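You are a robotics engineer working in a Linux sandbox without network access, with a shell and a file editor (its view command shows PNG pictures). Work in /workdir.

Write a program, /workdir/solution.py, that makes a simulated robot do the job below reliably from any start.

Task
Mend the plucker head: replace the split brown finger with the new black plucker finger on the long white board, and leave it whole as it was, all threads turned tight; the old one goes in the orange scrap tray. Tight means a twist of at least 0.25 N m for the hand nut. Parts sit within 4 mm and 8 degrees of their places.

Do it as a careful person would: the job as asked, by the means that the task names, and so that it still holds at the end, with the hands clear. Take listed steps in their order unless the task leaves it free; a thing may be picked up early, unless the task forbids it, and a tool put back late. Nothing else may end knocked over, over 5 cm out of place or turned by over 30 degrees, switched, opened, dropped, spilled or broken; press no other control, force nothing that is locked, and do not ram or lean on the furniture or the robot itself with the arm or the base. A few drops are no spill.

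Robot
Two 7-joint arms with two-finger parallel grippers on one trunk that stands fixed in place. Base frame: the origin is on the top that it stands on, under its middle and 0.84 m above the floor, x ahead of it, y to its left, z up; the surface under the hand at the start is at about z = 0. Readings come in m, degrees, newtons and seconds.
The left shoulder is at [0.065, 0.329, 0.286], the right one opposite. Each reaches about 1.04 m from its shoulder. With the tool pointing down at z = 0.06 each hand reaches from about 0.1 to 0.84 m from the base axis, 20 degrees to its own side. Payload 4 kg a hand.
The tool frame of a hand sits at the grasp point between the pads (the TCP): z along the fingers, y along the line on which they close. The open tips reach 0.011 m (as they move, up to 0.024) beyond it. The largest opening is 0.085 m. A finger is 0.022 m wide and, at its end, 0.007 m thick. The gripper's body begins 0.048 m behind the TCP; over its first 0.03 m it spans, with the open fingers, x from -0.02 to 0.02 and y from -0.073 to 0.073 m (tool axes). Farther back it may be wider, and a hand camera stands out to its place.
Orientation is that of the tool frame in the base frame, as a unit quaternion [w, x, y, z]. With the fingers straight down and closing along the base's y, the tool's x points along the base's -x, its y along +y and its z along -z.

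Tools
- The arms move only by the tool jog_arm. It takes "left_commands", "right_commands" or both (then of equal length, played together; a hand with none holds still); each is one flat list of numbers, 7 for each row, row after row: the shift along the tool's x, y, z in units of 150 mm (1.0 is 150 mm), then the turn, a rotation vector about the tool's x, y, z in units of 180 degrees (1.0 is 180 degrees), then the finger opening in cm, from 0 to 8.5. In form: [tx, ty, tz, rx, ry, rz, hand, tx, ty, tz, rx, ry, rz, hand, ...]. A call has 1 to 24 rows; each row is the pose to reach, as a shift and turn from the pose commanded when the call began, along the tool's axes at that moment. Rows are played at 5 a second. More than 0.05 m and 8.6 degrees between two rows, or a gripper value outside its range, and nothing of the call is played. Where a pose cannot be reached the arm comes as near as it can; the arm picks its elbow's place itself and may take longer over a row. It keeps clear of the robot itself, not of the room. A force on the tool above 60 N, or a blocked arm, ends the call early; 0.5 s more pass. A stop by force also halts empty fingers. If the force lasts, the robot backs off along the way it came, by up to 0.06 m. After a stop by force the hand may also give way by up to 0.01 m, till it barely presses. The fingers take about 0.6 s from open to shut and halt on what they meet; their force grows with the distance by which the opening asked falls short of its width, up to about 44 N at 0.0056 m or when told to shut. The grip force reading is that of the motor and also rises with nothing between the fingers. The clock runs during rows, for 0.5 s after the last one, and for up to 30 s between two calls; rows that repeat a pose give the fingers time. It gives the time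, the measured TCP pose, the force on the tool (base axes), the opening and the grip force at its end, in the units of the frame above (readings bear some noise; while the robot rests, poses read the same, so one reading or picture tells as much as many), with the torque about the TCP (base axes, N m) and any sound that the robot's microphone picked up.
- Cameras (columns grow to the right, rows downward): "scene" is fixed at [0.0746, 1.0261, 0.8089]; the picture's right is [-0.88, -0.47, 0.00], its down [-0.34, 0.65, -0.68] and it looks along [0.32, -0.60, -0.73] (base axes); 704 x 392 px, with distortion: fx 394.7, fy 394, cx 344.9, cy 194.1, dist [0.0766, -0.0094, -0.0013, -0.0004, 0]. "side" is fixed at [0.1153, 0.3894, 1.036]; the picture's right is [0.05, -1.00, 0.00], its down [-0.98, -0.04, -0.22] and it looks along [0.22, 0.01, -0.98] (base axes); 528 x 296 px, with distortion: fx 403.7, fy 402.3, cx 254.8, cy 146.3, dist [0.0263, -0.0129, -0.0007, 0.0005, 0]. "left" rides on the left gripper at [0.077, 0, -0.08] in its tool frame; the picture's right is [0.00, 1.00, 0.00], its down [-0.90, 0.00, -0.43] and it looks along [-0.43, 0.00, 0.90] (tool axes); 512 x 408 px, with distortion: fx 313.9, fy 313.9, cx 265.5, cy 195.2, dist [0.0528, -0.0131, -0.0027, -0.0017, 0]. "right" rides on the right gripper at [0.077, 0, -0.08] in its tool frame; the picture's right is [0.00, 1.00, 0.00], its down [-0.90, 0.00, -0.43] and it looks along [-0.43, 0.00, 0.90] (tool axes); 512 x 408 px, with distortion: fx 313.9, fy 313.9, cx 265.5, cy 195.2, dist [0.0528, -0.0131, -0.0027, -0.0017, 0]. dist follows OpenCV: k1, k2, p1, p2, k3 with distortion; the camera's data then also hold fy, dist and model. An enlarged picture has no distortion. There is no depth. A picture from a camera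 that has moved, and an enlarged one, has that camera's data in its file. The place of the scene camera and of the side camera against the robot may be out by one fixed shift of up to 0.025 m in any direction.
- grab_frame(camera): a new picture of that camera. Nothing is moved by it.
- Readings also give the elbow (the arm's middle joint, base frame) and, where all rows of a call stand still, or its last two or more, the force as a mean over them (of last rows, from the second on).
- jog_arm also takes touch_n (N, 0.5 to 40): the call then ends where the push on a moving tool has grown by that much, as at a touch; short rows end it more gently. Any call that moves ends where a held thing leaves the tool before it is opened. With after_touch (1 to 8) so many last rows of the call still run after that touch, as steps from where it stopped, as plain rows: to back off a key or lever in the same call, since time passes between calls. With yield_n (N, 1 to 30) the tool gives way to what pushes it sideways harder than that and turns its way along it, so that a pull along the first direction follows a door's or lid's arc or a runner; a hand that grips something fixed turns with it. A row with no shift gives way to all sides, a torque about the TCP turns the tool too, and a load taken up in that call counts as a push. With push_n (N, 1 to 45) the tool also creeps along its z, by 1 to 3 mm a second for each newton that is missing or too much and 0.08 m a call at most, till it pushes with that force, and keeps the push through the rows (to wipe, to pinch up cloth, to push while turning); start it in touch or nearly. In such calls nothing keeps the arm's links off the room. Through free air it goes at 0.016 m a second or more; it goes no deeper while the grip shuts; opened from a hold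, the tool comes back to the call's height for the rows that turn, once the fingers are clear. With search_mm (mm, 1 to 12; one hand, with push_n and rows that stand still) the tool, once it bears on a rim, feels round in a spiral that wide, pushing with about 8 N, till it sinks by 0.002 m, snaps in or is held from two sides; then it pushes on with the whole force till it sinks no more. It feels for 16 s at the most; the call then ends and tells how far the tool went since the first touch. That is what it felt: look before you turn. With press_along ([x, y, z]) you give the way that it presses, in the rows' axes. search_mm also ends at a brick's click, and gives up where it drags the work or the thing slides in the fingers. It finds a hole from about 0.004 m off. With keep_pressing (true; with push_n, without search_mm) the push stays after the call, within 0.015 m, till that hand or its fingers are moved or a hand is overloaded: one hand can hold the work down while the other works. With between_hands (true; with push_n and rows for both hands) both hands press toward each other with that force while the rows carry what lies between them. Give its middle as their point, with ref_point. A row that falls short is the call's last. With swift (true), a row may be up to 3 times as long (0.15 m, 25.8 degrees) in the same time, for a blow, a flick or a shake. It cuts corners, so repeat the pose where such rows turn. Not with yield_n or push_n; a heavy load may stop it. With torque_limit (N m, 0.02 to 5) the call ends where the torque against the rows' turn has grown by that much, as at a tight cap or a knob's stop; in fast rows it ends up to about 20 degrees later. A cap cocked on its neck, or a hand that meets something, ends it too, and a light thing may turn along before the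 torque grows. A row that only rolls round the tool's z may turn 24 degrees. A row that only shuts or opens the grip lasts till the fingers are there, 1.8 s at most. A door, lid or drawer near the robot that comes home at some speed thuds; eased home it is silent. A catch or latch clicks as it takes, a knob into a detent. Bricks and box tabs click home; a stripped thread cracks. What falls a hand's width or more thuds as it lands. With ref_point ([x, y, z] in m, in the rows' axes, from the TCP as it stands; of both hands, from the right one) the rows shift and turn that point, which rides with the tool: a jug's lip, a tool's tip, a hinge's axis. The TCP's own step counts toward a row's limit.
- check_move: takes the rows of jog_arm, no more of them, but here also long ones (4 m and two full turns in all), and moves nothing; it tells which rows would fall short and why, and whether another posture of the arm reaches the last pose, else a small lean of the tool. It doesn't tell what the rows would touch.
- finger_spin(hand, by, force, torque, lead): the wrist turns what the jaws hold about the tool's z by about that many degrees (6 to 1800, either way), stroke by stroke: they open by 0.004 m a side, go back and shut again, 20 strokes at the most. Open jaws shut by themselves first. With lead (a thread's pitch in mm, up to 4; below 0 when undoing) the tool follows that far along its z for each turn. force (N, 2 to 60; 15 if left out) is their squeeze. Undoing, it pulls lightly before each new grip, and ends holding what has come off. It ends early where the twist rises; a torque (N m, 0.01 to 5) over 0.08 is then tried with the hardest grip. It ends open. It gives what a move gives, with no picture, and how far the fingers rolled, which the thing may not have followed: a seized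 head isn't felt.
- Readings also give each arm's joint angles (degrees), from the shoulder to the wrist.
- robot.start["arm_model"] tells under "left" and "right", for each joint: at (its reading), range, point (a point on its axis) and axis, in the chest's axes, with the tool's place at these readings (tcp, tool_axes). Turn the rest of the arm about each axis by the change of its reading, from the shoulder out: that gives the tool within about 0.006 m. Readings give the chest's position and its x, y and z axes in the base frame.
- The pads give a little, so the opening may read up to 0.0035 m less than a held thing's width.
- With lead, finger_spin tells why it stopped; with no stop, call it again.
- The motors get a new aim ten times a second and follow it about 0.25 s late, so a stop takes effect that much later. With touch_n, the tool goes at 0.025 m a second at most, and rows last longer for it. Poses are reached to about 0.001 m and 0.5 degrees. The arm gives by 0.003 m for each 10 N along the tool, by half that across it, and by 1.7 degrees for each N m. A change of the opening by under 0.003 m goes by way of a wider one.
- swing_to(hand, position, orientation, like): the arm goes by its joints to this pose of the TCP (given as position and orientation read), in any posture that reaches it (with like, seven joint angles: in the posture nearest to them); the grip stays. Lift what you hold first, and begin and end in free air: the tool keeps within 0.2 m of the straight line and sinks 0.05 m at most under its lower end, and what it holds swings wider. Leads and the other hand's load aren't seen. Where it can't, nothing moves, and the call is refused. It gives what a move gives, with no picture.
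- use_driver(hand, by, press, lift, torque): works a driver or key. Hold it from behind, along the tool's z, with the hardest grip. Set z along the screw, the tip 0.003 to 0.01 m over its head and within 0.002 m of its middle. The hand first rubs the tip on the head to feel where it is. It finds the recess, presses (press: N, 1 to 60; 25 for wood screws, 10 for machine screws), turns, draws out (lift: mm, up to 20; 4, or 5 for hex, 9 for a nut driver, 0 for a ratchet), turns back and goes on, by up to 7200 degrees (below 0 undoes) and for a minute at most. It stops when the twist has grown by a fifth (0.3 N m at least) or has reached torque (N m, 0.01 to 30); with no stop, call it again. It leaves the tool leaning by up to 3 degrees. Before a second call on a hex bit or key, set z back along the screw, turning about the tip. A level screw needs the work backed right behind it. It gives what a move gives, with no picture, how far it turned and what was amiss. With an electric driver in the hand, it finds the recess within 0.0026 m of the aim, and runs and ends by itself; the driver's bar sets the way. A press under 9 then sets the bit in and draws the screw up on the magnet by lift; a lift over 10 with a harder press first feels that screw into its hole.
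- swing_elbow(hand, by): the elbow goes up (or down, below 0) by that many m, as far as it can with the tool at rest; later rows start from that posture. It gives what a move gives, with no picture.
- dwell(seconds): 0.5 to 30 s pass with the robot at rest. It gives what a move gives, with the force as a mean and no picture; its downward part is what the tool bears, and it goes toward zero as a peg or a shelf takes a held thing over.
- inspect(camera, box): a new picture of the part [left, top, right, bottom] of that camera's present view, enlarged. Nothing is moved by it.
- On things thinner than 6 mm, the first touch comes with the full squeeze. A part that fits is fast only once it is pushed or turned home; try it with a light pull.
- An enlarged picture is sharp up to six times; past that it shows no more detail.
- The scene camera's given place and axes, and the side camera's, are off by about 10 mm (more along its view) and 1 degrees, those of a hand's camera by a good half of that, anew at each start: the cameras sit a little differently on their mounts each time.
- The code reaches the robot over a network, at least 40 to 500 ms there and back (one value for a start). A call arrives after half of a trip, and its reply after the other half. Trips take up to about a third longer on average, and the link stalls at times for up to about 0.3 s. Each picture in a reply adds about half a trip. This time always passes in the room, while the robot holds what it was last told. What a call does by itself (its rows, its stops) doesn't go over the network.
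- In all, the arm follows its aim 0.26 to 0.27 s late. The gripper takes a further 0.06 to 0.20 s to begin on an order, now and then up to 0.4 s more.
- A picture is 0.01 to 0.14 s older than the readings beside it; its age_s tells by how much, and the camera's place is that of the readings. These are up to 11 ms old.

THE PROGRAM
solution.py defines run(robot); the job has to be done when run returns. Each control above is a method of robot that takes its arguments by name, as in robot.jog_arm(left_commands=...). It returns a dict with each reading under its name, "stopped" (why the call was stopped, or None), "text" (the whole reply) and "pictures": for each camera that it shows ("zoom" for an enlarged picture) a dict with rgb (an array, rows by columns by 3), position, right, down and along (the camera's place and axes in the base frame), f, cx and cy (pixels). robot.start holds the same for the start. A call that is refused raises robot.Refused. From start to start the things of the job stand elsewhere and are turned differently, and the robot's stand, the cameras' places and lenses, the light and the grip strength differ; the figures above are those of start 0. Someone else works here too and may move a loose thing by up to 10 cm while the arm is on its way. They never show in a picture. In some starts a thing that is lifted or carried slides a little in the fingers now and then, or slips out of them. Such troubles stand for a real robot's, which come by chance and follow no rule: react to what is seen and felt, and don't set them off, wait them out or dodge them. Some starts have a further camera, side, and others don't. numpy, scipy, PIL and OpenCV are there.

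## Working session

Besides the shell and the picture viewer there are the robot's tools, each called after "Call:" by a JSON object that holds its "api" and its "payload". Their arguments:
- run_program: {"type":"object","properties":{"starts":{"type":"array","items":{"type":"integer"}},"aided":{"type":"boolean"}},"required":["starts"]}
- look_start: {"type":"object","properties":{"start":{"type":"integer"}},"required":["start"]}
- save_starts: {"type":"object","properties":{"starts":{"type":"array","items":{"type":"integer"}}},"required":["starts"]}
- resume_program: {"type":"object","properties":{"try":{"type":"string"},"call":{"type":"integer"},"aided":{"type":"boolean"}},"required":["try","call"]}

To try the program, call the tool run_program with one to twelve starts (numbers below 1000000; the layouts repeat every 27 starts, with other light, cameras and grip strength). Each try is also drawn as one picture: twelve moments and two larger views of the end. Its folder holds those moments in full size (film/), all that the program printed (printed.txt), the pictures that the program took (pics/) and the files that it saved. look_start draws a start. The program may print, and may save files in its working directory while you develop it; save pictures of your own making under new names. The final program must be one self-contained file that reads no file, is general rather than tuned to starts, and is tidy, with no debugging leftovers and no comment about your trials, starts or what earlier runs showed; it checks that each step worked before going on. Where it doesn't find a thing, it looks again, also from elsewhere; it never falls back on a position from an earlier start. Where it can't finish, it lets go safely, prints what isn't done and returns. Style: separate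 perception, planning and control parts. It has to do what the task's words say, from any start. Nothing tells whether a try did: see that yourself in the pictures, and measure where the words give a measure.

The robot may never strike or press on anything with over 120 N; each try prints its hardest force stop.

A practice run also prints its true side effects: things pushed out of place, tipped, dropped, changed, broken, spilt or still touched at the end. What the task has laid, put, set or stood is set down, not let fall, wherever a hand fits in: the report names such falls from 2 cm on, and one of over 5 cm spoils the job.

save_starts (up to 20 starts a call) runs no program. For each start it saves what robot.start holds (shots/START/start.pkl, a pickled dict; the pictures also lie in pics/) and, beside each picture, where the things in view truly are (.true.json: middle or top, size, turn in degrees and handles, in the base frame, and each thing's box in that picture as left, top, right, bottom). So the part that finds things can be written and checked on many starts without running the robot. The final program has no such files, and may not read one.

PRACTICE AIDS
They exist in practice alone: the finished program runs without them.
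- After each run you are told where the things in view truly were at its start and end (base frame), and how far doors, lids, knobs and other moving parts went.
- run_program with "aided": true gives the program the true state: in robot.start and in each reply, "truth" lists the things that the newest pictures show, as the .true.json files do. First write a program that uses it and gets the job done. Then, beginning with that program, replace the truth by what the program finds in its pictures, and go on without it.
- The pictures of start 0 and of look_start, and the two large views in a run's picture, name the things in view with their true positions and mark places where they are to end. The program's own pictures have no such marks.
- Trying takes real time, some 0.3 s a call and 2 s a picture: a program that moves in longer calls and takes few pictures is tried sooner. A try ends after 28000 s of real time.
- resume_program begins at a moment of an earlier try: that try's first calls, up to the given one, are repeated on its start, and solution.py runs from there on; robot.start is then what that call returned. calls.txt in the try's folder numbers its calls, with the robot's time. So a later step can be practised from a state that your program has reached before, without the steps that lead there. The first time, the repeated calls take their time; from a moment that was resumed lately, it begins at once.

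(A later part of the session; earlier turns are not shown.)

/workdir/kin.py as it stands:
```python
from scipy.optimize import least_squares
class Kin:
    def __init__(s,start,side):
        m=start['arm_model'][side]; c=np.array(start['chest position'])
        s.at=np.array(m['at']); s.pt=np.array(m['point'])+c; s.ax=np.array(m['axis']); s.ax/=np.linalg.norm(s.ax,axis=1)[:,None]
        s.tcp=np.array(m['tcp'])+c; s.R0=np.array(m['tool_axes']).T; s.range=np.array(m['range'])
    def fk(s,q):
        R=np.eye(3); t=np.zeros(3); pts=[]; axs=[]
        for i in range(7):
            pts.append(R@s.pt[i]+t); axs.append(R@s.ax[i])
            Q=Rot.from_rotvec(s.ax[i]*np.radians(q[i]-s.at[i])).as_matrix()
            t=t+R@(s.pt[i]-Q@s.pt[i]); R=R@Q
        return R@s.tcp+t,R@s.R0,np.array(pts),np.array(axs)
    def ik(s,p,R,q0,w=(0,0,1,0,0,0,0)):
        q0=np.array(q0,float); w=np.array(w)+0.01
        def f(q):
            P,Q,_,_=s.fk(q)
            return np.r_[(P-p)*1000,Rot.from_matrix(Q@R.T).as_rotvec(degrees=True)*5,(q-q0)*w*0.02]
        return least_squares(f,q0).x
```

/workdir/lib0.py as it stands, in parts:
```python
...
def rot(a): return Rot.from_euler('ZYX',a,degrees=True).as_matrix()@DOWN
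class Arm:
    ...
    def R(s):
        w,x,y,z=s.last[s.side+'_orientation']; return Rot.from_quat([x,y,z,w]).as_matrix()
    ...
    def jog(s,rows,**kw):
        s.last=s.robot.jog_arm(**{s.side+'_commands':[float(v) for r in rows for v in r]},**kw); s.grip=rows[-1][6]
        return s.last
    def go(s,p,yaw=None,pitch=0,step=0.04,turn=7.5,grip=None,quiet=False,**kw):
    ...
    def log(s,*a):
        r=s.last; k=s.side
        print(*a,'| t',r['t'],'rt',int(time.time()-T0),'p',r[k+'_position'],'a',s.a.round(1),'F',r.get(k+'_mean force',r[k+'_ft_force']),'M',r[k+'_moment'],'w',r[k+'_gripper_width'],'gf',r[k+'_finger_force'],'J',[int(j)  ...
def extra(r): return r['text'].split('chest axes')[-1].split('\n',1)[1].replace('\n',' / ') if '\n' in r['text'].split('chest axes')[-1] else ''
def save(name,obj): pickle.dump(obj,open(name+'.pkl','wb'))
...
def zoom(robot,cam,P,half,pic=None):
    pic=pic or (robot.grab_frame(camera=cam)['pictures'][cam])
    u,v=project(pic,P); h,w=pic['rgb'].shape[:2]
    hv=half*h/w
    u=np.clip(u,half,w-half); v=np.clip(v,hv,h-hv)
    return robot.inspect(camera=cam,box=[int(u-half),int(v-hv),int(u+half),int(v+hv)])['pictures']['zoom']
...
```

Call:
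{"api": "run_program", "payload": {"starts": [1,5]}}

```text
start 1: the program ran to its end; ended at 58 s after 26 calls; force stops 0; side effects: none; picture: runs/009_start1/film.png
truly, at the start (base frame, m): black plucker finger middle [0.396, 0.267, 0.064], turned -90.0 degrees; black plucker finger middle [0.433, 0.304, 0.064], turned -90.0 degrees; black plucker finger middle [0.433, 0.356, 0.064], turned -90.0 degrees; black plucker finger middle [0.396, 0.393, 0.064], turned -90.0 degrees; black plucker finger middle [0.344, 0.393, 0.064], turned -90.0 degrees; black plucker finger middle [0.477, 0.182, 0.049], turned 72.0 degrees; black plucker finger middle [0.307, 0.304, 0.064], turned -90.0 degrees; black plucker finger middle [0.344, 0.267, 0.064], turned -90.0 degrees; finger plate middle [0.37, 0.33, 0.069], turned -90.0 degrees; hand nut middle [0.37, 0.33, 0.1], turned -90.0 degrees; split brown finger middle [0.307, 0.356, 0.064], turned -90.0 degrees; plucker scrap top [0.34, 0.77, 0.018], turned -90.0 degrees; spray bottle trigger middle [0.613, 0.07, 0.225], turned to -0.0 degrees (shut 0.0, open 20.0); food box middle [0.58, 0.0, 0.52], turned -90.0 degrees; measuring jug middle [0.51, -0.07, 0.073], turned -90.0 degrees; lid middle [0.58, 0.0, 0.549], turned -90.0 degrees
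truly, at the end (base frame, m): black plucker finger middle [0.396, 0.267, 0.064], turned -90.0 degrees; black plucker finger middle [0.433, 0.304, 0.064], turned -90.0 degrees; black plucker finger middle [0.433, 0.356, 0.064], turned -90.0 degrees; black plucker finger middle [0.396, 0.393, 0.064], turned -90.0 degrees; black plucker finger middle [0.344, 0.393, 0.064], turned -90.0 degrees; black plucker finger middle [0.477, 0.182, 0.049], turned 72.0 degrees; black plucker finger middle [0.307, 0.304, 0.064], turned -90.0 degrees; black plucker finger middle [0.344, 0.267, 0.064], turned -90.0 degrees; finger plate middle [0.37, 0.33, 0.069], turned -90.0 degrees; hand nut middle [0.37, 0.33, 0.1], turned -90.0 degrees; split brown finger middle [0.307, 0.356, 0.064], turned -90.0 degrees; plucker scrap top [0.34, 0.77, 0.018], turned -90.0 degrees; plucker hub middle [0.37, 0.33, 0.061], turned -90.0 degrees; long white board middle [0.33, 0.47, 0.014], turned -90.0 degrees; tomato middle [0.27, -0.18, 0.029], turned 0.0 degrees; steel pan middle [0.32, -0.27, 0.05], turned -90.0 degrees
truly, parts that move: spray bottle trigger turns from 0 (shut) to 20 (open) degrees: -0 at the start, -0 to -0 on the way, -0 at the end
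a [149.8  -0.2   0.3] F [0.1, 1.1, 0.1] M [0.0, -0.02, -0.01] w 0.0854 gf 0.2 J [12, 18, -27, 120, 12, 43, -17]  
      elbow [0.1917, 0.307, 0.6846]
go [0.45 0.19 0.15] [160.  25.] | t 44.2 rt 32 p [0.4498, 0.1905, 0.15] a [160.1  24.6   0.1] F [0.7, 0.9, 0.4] M [-0.06, -0.01, 0.0] w 0.0854 gf 0.1 J [7, 15, -14, 130, 22, 10, -21]  
      elbow [0.1752, 0.3238, 0.6896]
go [0.37 0.33 0.17] [160.  25.] | t 46.3 rt 34 p [0.3692, 0.3281, 0.1695] a [159.8  25.3  -0.2] F [-0.3, 0.1, -0.7] M [-0.03, -0.03, -0.01] w 0.0854 gf 0.1 J [-81, 9, -73, 142, -14, 13, 44]  
      elbow [0.059, 0.3914, 0.7013]
go [0.31 0.35 0.15] [180.   0.] | t 48.1 rt 35 p [0.3107, 0.3509, 0.1506] a [180.1   0.1  -0.1] F [1.1, -0.1, 0.0] M [-0.01, 0.0, -0.02] w 0.0854 gf 0.0 J [-41, 10, -41, 132, 11, 39, -7]  
      elbow [0.1095, 0.3821, 0.7028]
go [0.32 0.56 0.15] [200.   0.] | t 50.8 rt 37 p [0.3201, 0.5593, 0.1511] a [200.   -0.2   0.1] F [0.6, 0.1, 0.4] M [-0.02, 0.05, -0.03] w 0.0854 gf 0.0 J [-62, 20, -27, 117, 12, 45, 8]  
      elbow [0.1228, 0.463, 0.6788]
go [0.32 0.77 0.11] [230.   0.] | t 52.5 rt 38 p [0.3193, 0.7707, 0.1083] a [229.9  -0.3   0.4] F [0.2, 0.8, -0.7] M [-0.01, -0.02, 0.01] w 0.0854 gf 0.0 J [-68, 40, -14, 88, 11, 53, 0]  
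      elbow [0.1527, 0.5865, 0.6079]
{'stopped': None, 'text': 'left hand would fall short: row 2 (row 2: joint 4 at its end (1 is at the shoulder); short by 0.052 m and 0.0 degrees; no clear posture reaches the last pose from here; it does with the tool turned by [-14.0, 6.0, 0.0] degrees about the base axes)', 'left hand would fall short': 'row 2 (row 2: joint 4 at its end (1 is at the shoulder); short by 0.052 m and 0.0 degrees; no clear posture reaches the last pose from here; it does with the tool turned by [-14.0, 6.0, 0.0] degrees about the base axes)', 'pictures': {}}
go [0.32 0.56 0.15] [200.   0.] | t 55.2 rt 40 p [0.3217, 0.5603, 0.1491] a [200.    0.2  -0.5] F [0.7, -0.2, -1.3] M [-0.01, 0.02, 0.0] w 0.0854 gf 0.1 J [-62, 20, -27, 117, 13, 44, 7]  
      elbow [0.1198, 0.4605, 0.6821]
go [0.23 0.34 0.13] [180. -15.] | t 57.0 rt 42 p [0.2286, 0.3391, 0.129] a [179.9 -14.9  -0.5] F [0.5, -0.2, -0.3] M [-0.03, 0.01, -0.03] w 0.0854 gf 0.1 J [-34, 16, -39, 136, 12, 47, -14]  
      elbow [0.1513, 0.3975, 0.6883]
go [0.23 0.34 0.08] [180. -15.] | t 58.0 rt 43 p [0.2298, 0.3396, 0.0796] a [179.9 -15.1   0.6] F [0.6, 0.2, 0.2] M [0.0, -0.03, -0.01] w 0.0854 gf 0.1 J [-28, 25, -32, 139, 21, 35, -22]  
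      elbow [0.2157, 0.4191, 0.6651]

start 5: the program ran to its end; ended at 49 s after 25 calls; force stops 0; side effects: none; picture: runs/009_start5/film.png
truly, at the start (base frame, m): black plucker finger middle [0.396, 0.267, 0.064], turned -90.0 degrees; black plucker finger middle [0.433, 0.304, 0.064], turned -90.0 degrees; black plucker finger middle [0.433, 0.356, 0.064], turned -90.0 degrees; black plucker finger middle [0.396, 0.393, 0.064], turned -90.0 degrees; black plucker finger middle [0.344, 0.393, 0.064], turned -90.0 degrees; black plucker finger middle [0.429, 0.091, 0.049], turned -129.0 degrees; black plucker finger middle [0.307, 0.304, 0.064], turned -90.0 degrees; black plucker finger middle [0.344, 0.267, 0.064], turned -90.0 degrees; finger plate middle [0.37, 0.33, 0.069], turned -90.0 degrees; hand nut middle [0.37, 0.33, 0.1], turned -90.0 degrees; split brown finger middle [0.307, 0.356, 0.064], turned -90.0 degrees; plucker scrap top [0.34, 0.77, 0.018], turned -90.0 degrees; spray bottle trigger middle [0.613, 0.07, 0.225], turned to -0.0 degrees (shut 0.0, open 20.0); food box middle [0.58, 0.0, 0.52], turned -90.0 degrees; spice jar middle [0.58, 0.37, 0.54], turned -90.0 degrees; lid middle [0.58, 0.0, 0.549], turned -90.0 degrees
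truly, at the end (base frame, m): black plucker finger middle [0.396, 0.267, 0.064], turned -90.0 degrees; black plucker finger middle [0.433, 0.304, 0.064], turned -90.0 degrees; black plucker finger middle [0.433, 0.356, 0.064], turned -90.0 degrees; black plucker finger middle [0.396, 0.393, 0.064], turned -90.0 degrees; black plucker finger middle [0.344, 0.393, 0.064], turned -90.0 degrees; black plucker finger middle [0.429, 0.091, 0.049], turned -129.0 degrees; black plucker finger middle [0.307, 0.304, 0.064], turned -90.0 degrees; black plucker finger middle [0.344, 0.267, 0.064], turned -90.0 degrees; finger plate middle [0.37, 0.33, 0.069], turned -90.0 degrees; hand nut middle [0.37, 0.33, 0.1], turned -90.0 degrees; split brown finger middle [0.307, 0.356, 0.064], turned -90.0 degrees; plucker scrap top [0.34, 0.77, 0.018], turned -90.0 degrees; plucker hub middle [0.37, 0.33, 0.061], turned -90.0 degrees; long white board middle [0.33, 0.47, 0.014], turned -90.0 degrees; tomato middle [0.27, -0.18, 0.029], turned 0.0 degrees; steel pan middle [0.32, -0.27, 0.05], turned -90.0 degrees
truly, parts that move: spray bottle trigger turns from 0 (shut) to 20 (open) degrees: -0 at the start, -0 to -0 on the way, -0 at the end
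1496] a [150.3  -0.2   0.1] F [0.0, -0.4, 0.3] M [-0.02, 0.02, -0.04] w 0.0852 gf 0.0 J [32, 16, -2, 120, 0, 43, -5]  
      elbow [0.1627, 0.2721, 0.6884]
go [0.45 0.19 0.15] [160.  25.] | t 35.5 rt 27 p [0.4492, 0.1905, 0.1505] a [160.1  24.9   0.4] F [-0.1, 0.8, 0.4] M [-0.01, 0.01, -0.02] w 0.0852 gf 0.2 J [17, 14, -1, 131, -2, 8, 3]  
      elbow [0.1658, 0.3045, 0.6908]
go [0.37 0.33 0.17] [160.  25.] | t 37.5 rt 29 p [0.3702, 0.3272, 0.1697] a [159.9  25.3   0.2] F [0.1, 0.3, -0.3] M [-0.03, 0.04, 0.03] w 0.0852 gf 0.0 J [-59, 3, -47, 142, -38, 17, 68]  
      elbow [0.0662, 0.3522, 0.7062]
go [0.31 0.35 0.15] [180.   0.] | t 39.5 rt 30 p [0.3102, 0.3507, 0.1501] a [180.2  -0.1  -0.3] F [-0.2, 0.4, 0.1] M [-0.01, 0.01, 0.0] w 0.0852 gf 0.2 J [-28, 8, -26, 132, 6, 39, -3]  
      elbow [0.1108, 0.3623, 0.7049]
go [0.32 0.56 0.15] [200.   0.] | t 41.4 rt 31 p [0.3176, 0.5622, 0.1482] a [200.3   0.2  -0.2] F [-0.4, -0.5, -0.2] M [0.01, 0.01, -0.01] w 0.0852 gf 0.0 J [-50, 18, -10, 118, 4, 43, 16]  
      elbow [0.1388, 0.4341, 0.6866]
go [0.32 0.77 0.11] [230.   0.] | t 44.0 rt 34 p [0.3234, 0.7695, 0.1115] a [229.6  -0.1   0.3] F [-0.3, -0.1, 0.5] M [0.01, -0.03, 0.01] w 0.0852 gf 0.0 J [-60, 39, -1, 88, 0, 52, 9]  
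      elbow [0.1857, 0.5635, 0.609]
{'stopped': None, 'text': 'left hand would fall short: row 2 (row 2: joint 4 at its end (1 is at the shoulder); short by 0.052 m and 0.0 degrees; no clear posture reaches the last pose from here; it does with the tool turned by [-14.0, 6.0, 0.0] degrees about the base axes)', 'left hand would fall short': 'row 2 (row 2: joint 4 at its end (1 is at the shoulder); short by 0.052 m and 0.0 degrees; no clear posture reaches the last pose from here; it does with the tool turned by [-14.0, 6.0, 0.0] degrees about the base axes)', 'pictures': {}}
go [0.32 0.56 0.15] [200.   0.] | t 46.6 rt 35 p [0.3205, 0.5588, 0.1476] a [200.    0.   -0.2] F [0.3, -0.7, -0.1] M [-0.01, 0.0, 0.01] w 0.0852 gf 0.0 J [-49, 18, -10, 118, 5, 43, 15]  
      elbow [0.141, 0.4353, 0.6847]
go [0.23 0.34 0.13] [180. -15.] | t 48.4 rt 37 p [0.2285, 0.3388, 0.1335] a [180.  -15.1  -0.4] F [0.1, -0.9, -0.5] M [0.05, -0.01, -0.03] w 0.0852 gf 0.1 J [-23, 13, -25, 136, 7, 47, -7]  
      elbow [0.1428, 0.3721, 0.6962]
go [0.23 0.34 0.08] [180. -15.] | t 49.4 rt 38 p [0.2316, 0.339, 0.0796] a [180.1 -15.1   0.5] F [-0.8, 0.2, 0.4] M [-0.03, 0.02, 0.01] w 0.0852 gf 0.1 J [-19, 23, -21, 139, 13, 34, -13]  
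      elbow [0.2142, 0.3906, 0.6735]
```

```bash
cd /workdir; head -24 runs/009_start1/printed.txt | cut -c1-330; echo; head -24 runs/009_start5/printed.txt | cut -c1-330
```

```text
go [ 0.3  -0.2   0.34] [0. 0.] | t 2.8 rt 1 p [0.3, -0.1991, 0.3402] a [0.  0.  0.1] F [-0.4, 0.1, 0.9] M [-0.04, -0.02, 0.02] w 0.0852 gf 0.1 J [33, -5, 4, 105, 0, 79, 151]  
go [0.31 0.42 0.3 ] [45.  0.] | t 12.4 rt 8 p [0.3102, 0.4201, 0.3006] a [45.   0.1  0. ] F [-0.7, -0.1, 0.3] M [-0.01, 0.03, -0.02] w 0.0854 gf 0.0 J [-53, -4, -30, 111, -2, 72, 158]  
      elbow [0.0365, 0.3025, 0.7079]
go [0.32 0.4  0.24] [90.  0.] | t 14.3 rt 9 p [0.3195, 0.3996, 0.2391] a [90.1  0.2 -0.3] F [-0.7, 0.4, 0.2] M [0.02, 0.0, -0.02] w 0.0854 gf 0.0 J [-50, 0, -34, 119, 0, 59, 105]  
      elbow [0.0553, 0.3329, 0.7037]
elbow | t 15.2 rt 10 p [0.3197, 0.3994, 0.2392] a [90.   0.2 -0.3] F [0.0, -0.5, 1.2] M [0.0, 0.01, 0.04] w 0.0854 gf 0.0 J [-50, 0, -34, 119, 0, 59, 105]  
      elbow [0.0536, 0.3365, 0.706]
[-15.337  -0.389   0.    120.357   0.001  60.031 105.34 ]
swing | t 17.7 rt 12 p [0.3204, 0.4003, 0.2395] a [90.  -0.1  0.1] F [0.5, 0.3, -0.2] M [0.0, -0.03, 0.0] w 0.0854 gf 0.0 J [-50, 0, -35, 119, 0, 60, 104]  
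      elbow [0.0573, 0.3384, 0.7068]
go [0.37 0.33 0.15] [90.  0.] | t 19.2 rt 13 p [0.3689, 0.3293, 0.1508] a [90.   0.   0.2] F [-0.6, -0.2, 1.0] M [-0.01, -0.04, 0.0] w 0.0854 gf 0.0 J [-30, 17, -37, 123, 15, 43, 73]  
      elbow [0.1635, 0.3986, 0.6887]
go [0.37 0.33 0.15] [180.   0.] | t 22.4 rt 15 p [0.3708, 0.3302, 0.1497] a [180.    0.2   0. ] F [0.5, 1.1, -1.0] M [0.02, 0.02, 0.03] w 0.0854 gf 0.1 J [-12, 14, -15, 124, 5, 41, -6]  
      elbow [0.1597, 0.3598, 0.692]
go [0.37 0.33 0.15] [270.   0.] | t 25.6 rt 18 p [0.3705, 0.3299, 0.1501] a [270.   -0.1  -0.1] F [-0.9, 0.5, -0.4] M [-0.01, 0.0, 0.0] w 0.0854 gf 0.1 J [3, 13, 4, 124, -1, 41, -87]  
      elbow [0.1608, 0.3308, 0.6934]
go [0.37 0.33 0.15] [180.   0.] | t 28.8 rt 20 p [0.3693, 0.3304, 0.1498] a [179.8  -0.1  -0.1] F [0.7, -0.5, -0.2] M [-0.01, 0.0, -0.05] w 0.0854 gf 0.0 J [-13, 14, -15, 124, 6, 41, -6]  
      elbow [0.1643, 0.3635, 0.6921]
roll | t 31.5 rt 22 p [0.3685, 0.3297, 0.1492] a [59.9  0.   0. ] F [0.3, 0.5, 0.5] M [0.0, 0.0, 0.02] w 0.0854 gf 0.1 J [-53, 54, -95, 123, 57, 75, 53]  
      elbow [0.2488, 0.6127, 0.5354]
roll | t 35.7 rt 25 p [0.3696, 0.3303, 0.1497] a [299.9  -0.1   0.2] F [0.0, 0.2, 0.2] M [-0.01, 0.02, 0.03] w 0.0854 gf 0.1 J [53, 24, 70, 126, -31, 49, -82]  
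      elbow [0.1762, 0.1894, 0.6673]
roll | t 37.8 rt 27 p [0.3697, 0.3307, 0.1499] a [179.9   0.2  -0. ] F [-0.6, -0.6, 1.0] M [0.05, 0.01, 0.0] w 0.0854 gf 0.0 J [-13, 14, -16, 124, 6, 41, -6]  
      elbow [0.1629, 0.3625, 0.6919]

go [ 0.3  -0.2   0.34] [0. 0.] | t 1.9 rt 1 p [0.2976, -0.2005, 0.3367] a [0.  0.  0.1] F [-0.9, 0.2, -0.8] M [-0.02, 0.04, 0.01] w 0.0852 gf 0.2 J [34, -5, 5, 106, 0, 79, 150]  
go [0.31 0.42 0.3 ] [45.  0.] | t 3.7 rt 2 p [0.3102, 0.4188, 0.2996] a [45.4 -0.2  0.2] F [0.4, -0.8, -0.7] M [0.0, -0.03, -0.02] w 0.0852 gf 0.0 J [72, -25, 64, 113, 23, 79, 119]  
      elbow [0.0142, 0.5009, 0.6652]
go [0.32 0.4  0.24] [90.  0.] | t 5.5 rt 3 p [0.3188, 0.4005, 0.24] a [89.6  0.3 -0. ] F [-1.0, 0.3, -1.4] M [-0.01, 0.01, -0.03] w 0.0852 gf 0.1 J [67, -10, 75, 122, 10, 61, 93]  
      elbow [0.0436, 0.398, 0.7002]
elbow | t 7.2 rt 5 p [0.3191, 0.4007, 0.2403] a [89.4  0.3 -0.2] F [-0.7, -0.9, 0.4] M [0.0, -0.02, 0.02] w 0.0852 gf 0.0 J [43, -3, 57, 121, 3, 60, 103]  
      elbow [0.0509, 0.3517, 0.7056]
[-15.413  -0.402   0.    120.414  -0.002  59.99  105.417]
swing | t 10.5 rt 7 p [0.32, 0.3997, 0.2406] a [89.8 -0.4 -0.1] F [0.7, -0.3, 0.2] M [0.0, 0.0, -0.02] w 0.0852 gf 0.1 J [4, -1, 19, 120, 0, 60, 104]  
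      elbow [0.0532, 0.3369, 0.7076]
go [0.37 0.33 0.15] [90.  0.] | t 12.0 rt 8 p [0.3704, 0.3299, 0.1503] a [90.   0.2  0.1] F [0.0, -0.2, 0.9] M [-0.05, -0.01, 0.03] w 0.0852 gf 0.0 J [10, 13, 13, 124, -5, 42, 96]  
      elbow [0.1615, 0.3174, 0.6933]
go [0.37 0.33 0.15] [180.   0.] | t 15.2 rt 11 p [0.3694, 0.3287, 0.1495] a [180.3  -0.1   0.3] F [0.0, 0.3, 0.4] M [0.01, 0.01, 0.01] w 0.0852 gf 0.0 J [27, 15, 33, 125, -12, 42, 14]  
      elbow [0.1635, 0.2853, 0.6893]
go [0.37 0.33 0.15] [270.   0.] | t 18.2 rt 13 p [0.3699, 0.331, 0.1501] a [270.1   0.2   0.3] F [0.9, -0.2, -0.7] M [-0.02, -0.01, 0.0] w 0.0852 gf 0.0 J [44, 18, 56, 126, -22, 45, -64]  
      elbow [0.167, 0.2381, 0.6828]
go [0.37 0.33 0.15] [180.   0.] | t 21.4 rt 16 p [0.3696, 0.3296, 0.1503] a [179.7  -0.2  -0.2] F [0.5, -1.2, 0.0] M [0.0, -0.01, 0.03] w 0.0852 gf 0.1 J [27, 14, 32, 125, -11, 42, 13]  
      elbow [0.1613, 0.2862, 0.6912]
roll | t 23.4 rt 17 p [0.3707, 0.3304, 0.1508] a [59.3 -0.1 -0.1] F [0.2, -0.5, -0.2] M [0.01, -0.05, 0.0] w 0.0852 gf 0.1 J [-42, 22, -53, 122, 25, 46, 92]  
      elbow [0.1722, 0.4395, 0.6758]
roll | t 27.1 rt 20 p [0.3706, 0.3301, 0.15] a [299.7   0.1  -0.2] F [0.6, 0.2, 0.4] M [0.0, 0.01, 0.03] w 0.0852 gf 0.1 J [58, 46, 95, 125, -49, 70, -57]  
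      elbow [0.2284, 0.0712, 0.5727]
roll | t 29.1 rt 22 p [0.371, 0.3308, 0.1499] a [179.4  -0.2   0. ] F [-0.4, 0.1, 0.0] M [-0.01, 0.01, -0.03] w 0.0852 gf 0.1 J [10, 14, 13, 124, -4, 42, 6]  
      elbow [0.1617, 0.3154, 0.6934]
```

```bash
cd /workdir; python3 - <<'E'
import pickle
for s in range(27):
    d=pickle.load(open(f'shots/{s}/start.pkl','rb')); print(s,d['left_joint angles'],d['left_elbow'],d['right_joint angles'])
E
cat > ex.py <<'E'
np.set_printoptions(suppress=True,precision=3)
def spare_of(r):
    c=[t for t in r['truth'] if t['name']=='black plucker finger' and (np.hypot(t['centre'][0]-0.37,t['centre'][1]-0.33)>0.08 or t['centre'][2]>0.07)]
    return c[0] if c else None
def run(robot):
    import io,contextlib
    L=Arm(robot,'left'); Rr=Arm(robot,'right'); K=Kin(robot.start,'left')
    out=[]
    def shot(tag,P=None,half=None):
        g=robot.grab_frame(camera='left'); pic=g['pictures']['left']
        d=dict(tag=tag,pic=pic,truth=g['truth'],p=L.p,R=L.R)
        if P is not None: d['zoom']=zoom(robot,'left',P,half,pic)
        out.append(d); return g
    def rel(g,tag):
        t=spare_of(g)
        print('##',tag,'t',L.last['t'],'w',L.last['left_gripper_width'],None if t is None else (t['centre'],'tilt',t['tilt'],'yaw',t['yaw'],'rel',(L.R.T@(np.array(t['centre'])-L.p)*1000).round(1)),L.last['stopped'],extra(L.last))
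    Rr.go([0.30,-0.2,0.34],quiet=True)
    p=np.array([0.32,0.40,0.24]); R=rot([90,0,0]); q=K.ik(p,R,[-15,0,0,120,0,60,105])
    x,y,z,w=Rot.from_matrix(R).as_quat()
    try:
        L.last=robot.swing_to(hand='left',position=list(p),orientation=[w,x,y,z],like=[float(a) for a in q]); L.log('swing')
    except robot.Refused as e: print('refused',e); return
    shot('cal')
    for p,yaw,pitch in (([0.36,0.33,0.20],90,0),([0.35,0.33,0.17],135,-12),([0.34,0.33,0.20],180,0),([0.36,0.35,0.17],250,-10)):
        L.go(p,yaw,pitch,quiet=True); g=shot('cal')
    L.go([0.30,0.33,0.28],180,quiet=True); g=shot('survey'); rel(g,'survey')
    t=spare_of(g) or spare_of(robot.start)
    for k in range(3):
        c=np.array(t['centre']); az=np.degrees(np.arctan2(c[1]-0.33,c[0]-0.06)); r=np.hypot(c[1]-0.33,c[0]-0.06)
        pitch=0 if c[0]<0.37 else np.degrees(np.arcsin((c[0]-0.365)/0.31/np.cos(np.radians(az))))
        if r<0.25: pitch=-np.degrees(np.arcsin((0.255-r)/0.31))
        yaw=180+az; zt=rot([yaw,pitch,0])[:,2]; G=c+[0,0,-0.008]-0.024*zt
        L.go(G+[0,0,0.09],yaw,pitch,grip=4,quiet=True); g=shot('pre',c,90); rel(g,'pre')
        t2=spare_of(g) or t
        if np.linalg.norm(np.array(t2['centre'])-c)<0.003: break
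        t=t2
    L.go(G,yaw,pitch,step=0.02,quiet=True); rel(shot('at'),'at')
    L.jog([[0,0,0,0,0,0,0]]); rel(shot('shut'),'shut')
    L.go(G+[0,0,0.03],yaw,pitch,step=0.02,quiet=True); rel(shot('held',L.p+0.02*L.R[:,2],70),'lift')
    L.go(G+[0,0,0.09],yaw,pitch,step=0.02,quiet=True); rel(shot('held'),'lift2')
    for k in range(4):
        P=[0.33,0.50,0.155] if k%2==0 else [0.33,0.2,0.155]
        L.go(P,270,pitch,quiet=True); rel(shot('held',L.p+0.02*L.R[:,2],70),'carry')
    save('out',out)
E
cat lib0.py kin.py ex.py > solution.py
```

```text
0 [97.5, -31.8, 70.3, 95.5, 29.9, 95.4, 152.8] [0.0994, 0.5416, 0.6479] [56.3, 27.1, 7.3, 64.4, -3.3, 88.7, 130.2]
1 [-88.1, 5.0, -17.0, 92.8, 1.5, 82.5, -109.0] [0.0554, 0.3648, 0.706] [49.0, 24.0, -0.1, 75.0, 0.0, 80.9, 130.9]
2 [94.2, -28.6, 72.2, 96.5, 27.1, 92.7, 157.1] [0.0868, 0.5245, 0.6596] [50.6, 25.4, 0.4, 73.1, -0.2, 81.5, 129.9]
3 [-19.4, 2.2, 13.7, 92.7, -0.5, 85.2, -146.9] [0.076, 0.3407, 0.7048] [46.8, 22.9, -1.2, 80.3, 0.5, 76.8, 132.0]
4 [-17.2, 6.5, 21.7, 88.2, -2.4, 85.7, -141.1] [0.1052, 0.352, 0.7056] [52.6, 27.5, 0.8, 69.1, -0.4, 83.4, 128.1]
5 [94.8, -32.4, 68.2, 96.4, 30.0, 95.9, 153.3] [0.088, 0.5485, 0.6437] [48.1, 21.6, 1.2, 74.3, -0.4, 84.1, 133.0]
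6 [-29.7, -1.8, -11.2, 96.6, -0.4, 85.2, -161.5] [0.044, 0.3282, 0.704] [51.3, 25.8, 0.8, 70.0, -0.3, 84.2, 129.4]
7 [76.8, 11.3, 106.4, 96.2, -10.9, 87.0, -149.5] [0.093, 0.2471, 0.6966] [50.0, 25.4, -0.1, 75.1, 0.0, 79.5, 129.9]
8 [108.6, -45.7, 60.1, 95.7, 40.3, 106.6, 135.5] [0.163, 0.6105, 0.5821] [52.1, 28.7, -0.5, 74.3, 0.1, 77.0, 127.4]
9 [-30.6, -3.0, -9.3, 97.8, -0.5, 85.2, -158.6] [0.0361, 0.3199, 0.7055] [51.4, 29.3, -0.6, 79.9, 0.4, 70.8, 128.0]
10 [-16.3, 0.9, 8.6, 94.0, -0.1, 85.1, -155.1] [0.0649, 0.3379, 0.7056] [46.6, 21.2, -0.2, 77.8, 0.0, 81.0, 133.2]
11 [-10.4, 5.2, 24.2, 94.4, -2.2, 80.8, -145.2] [0.0981, 0.3404, 0.707] [53.0, 26.8, 2.7, 72.8, -1.2, 80.5, 129.6]
12 [-1.3, 1.0, 10.3, 93.9, -0.2, 85.1, -168.4] [0.0675, 0.3352, 0.7073] [48.9, 23.9, 0.3, 77.7, -0.1, 78.4, 131.5]
13 [107.8, -45.8, 64.1, 101.4, 40.9, 99.7, 135.7] [0.1563, 0.6113, 0.5864] [47.6, 22.9, 0.0, 80.1, 0.0, 77.0, 132.3]
14 [-14.8, 4.3, 20.5, 90.6, -1.5, 85.4, -144.6] [0.0916, 0.3442, 0.7046] [52.4, 26.8, 0.8, 66.4, -0.4, 86.7, 128.4]
15 [-20.5, 5.9, 18.2, 88.8, -1.8, 85.6, -141.3] [0.0973, 0.3521, 0.7048] [47.1, 23.0, 0.0, 83.6, 0.0, 73.4, 132.9]
16 [-16.9, -0.5, -2.1, 95.4, 0.0, 85.1, -165.2] [0.0562, 0.3338, 0.7098] [52.5, 23.9, 5.2, 66.2, -2.2, 90.0, 132.2]
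17 [-16.7, -1.7, 0.5, 96.6, 0.0, 85.1, -162.8] [0.0448, 0.3307, 0.7039] [52.4, 25.0, 3.6, 69.5, -1.6, 85.5, 131.0]
18 [-97.9, 5.2, -28.1, 92.4, 2.5, 83.0, -110.5] [0.0479, 0.363, 0.7038] [52.7, 23.5, 5.9, 67.5, -2.4, 89.1, 132.7]
19 [-10.5, 4.5, 24.6, 90.5, -1.9, 85.4, -144.8] [0.0924, 0.3407, 0.7045] [47.8, 21.0, 1.1, 72.1, -0.4, 86.9, 133.3]
20 [-20.0, -2.4, -1.1, 98.3, 0.0, 84.0, -161.1] [0.0407, 0.3283, 0.7042] [49.1, 22.5, 1.4, 72.9, -0.5, 84.6, 132.3]
21 [-0.9, 1.9, 22.4, 93.1, -0.7, 85.2, -156.6] [0.079, 0.334, 0.7063] [52.2, 26.4, 2.2, 74.8, -1.1, 78.8, 130.0]
22 [-126.6, -27.4, -78.9, 107.3, -27.4, 79.6, -125.6] [0.1704, 0.1641, 0.6579] [52.5, 24.5, 4.6, 73.5, -2.0, 82.0, 132.0]
23 [-9.3, 3.9, 24.6, 92.3, -1.6, 84.1, -146.0] [0.0896, 0.3401, 0.7045] [49.8, 23.2, 1.6, 71.2, -0.6, 85.6, 131.7]
24 [-26.7, -2.4, -6.9, 98.7, -0.3, 83.7, -160.2] [0.0423, 0.3276, 0.7082] [51.0, 27.5, 0.0, 78.1, 0.0, 74.4, 129.0]
25 [-22.8, 3.6, 13.7, 91.2, -0.9, 85.3, -143.5] [0.0841, 0.345, 0.708] [52.2, 27.5, 0.0, 68.7, -0.1, 83.8, 127.8]
26 [-5.1, 7.1, 30.7, 101.8, -3.8, 72.2, -143.2] [0.1142, 0.3412, 0.7044] [52.7, 27.2, 0.7, 61.9, -0.3, 90.8, 128.0]
```

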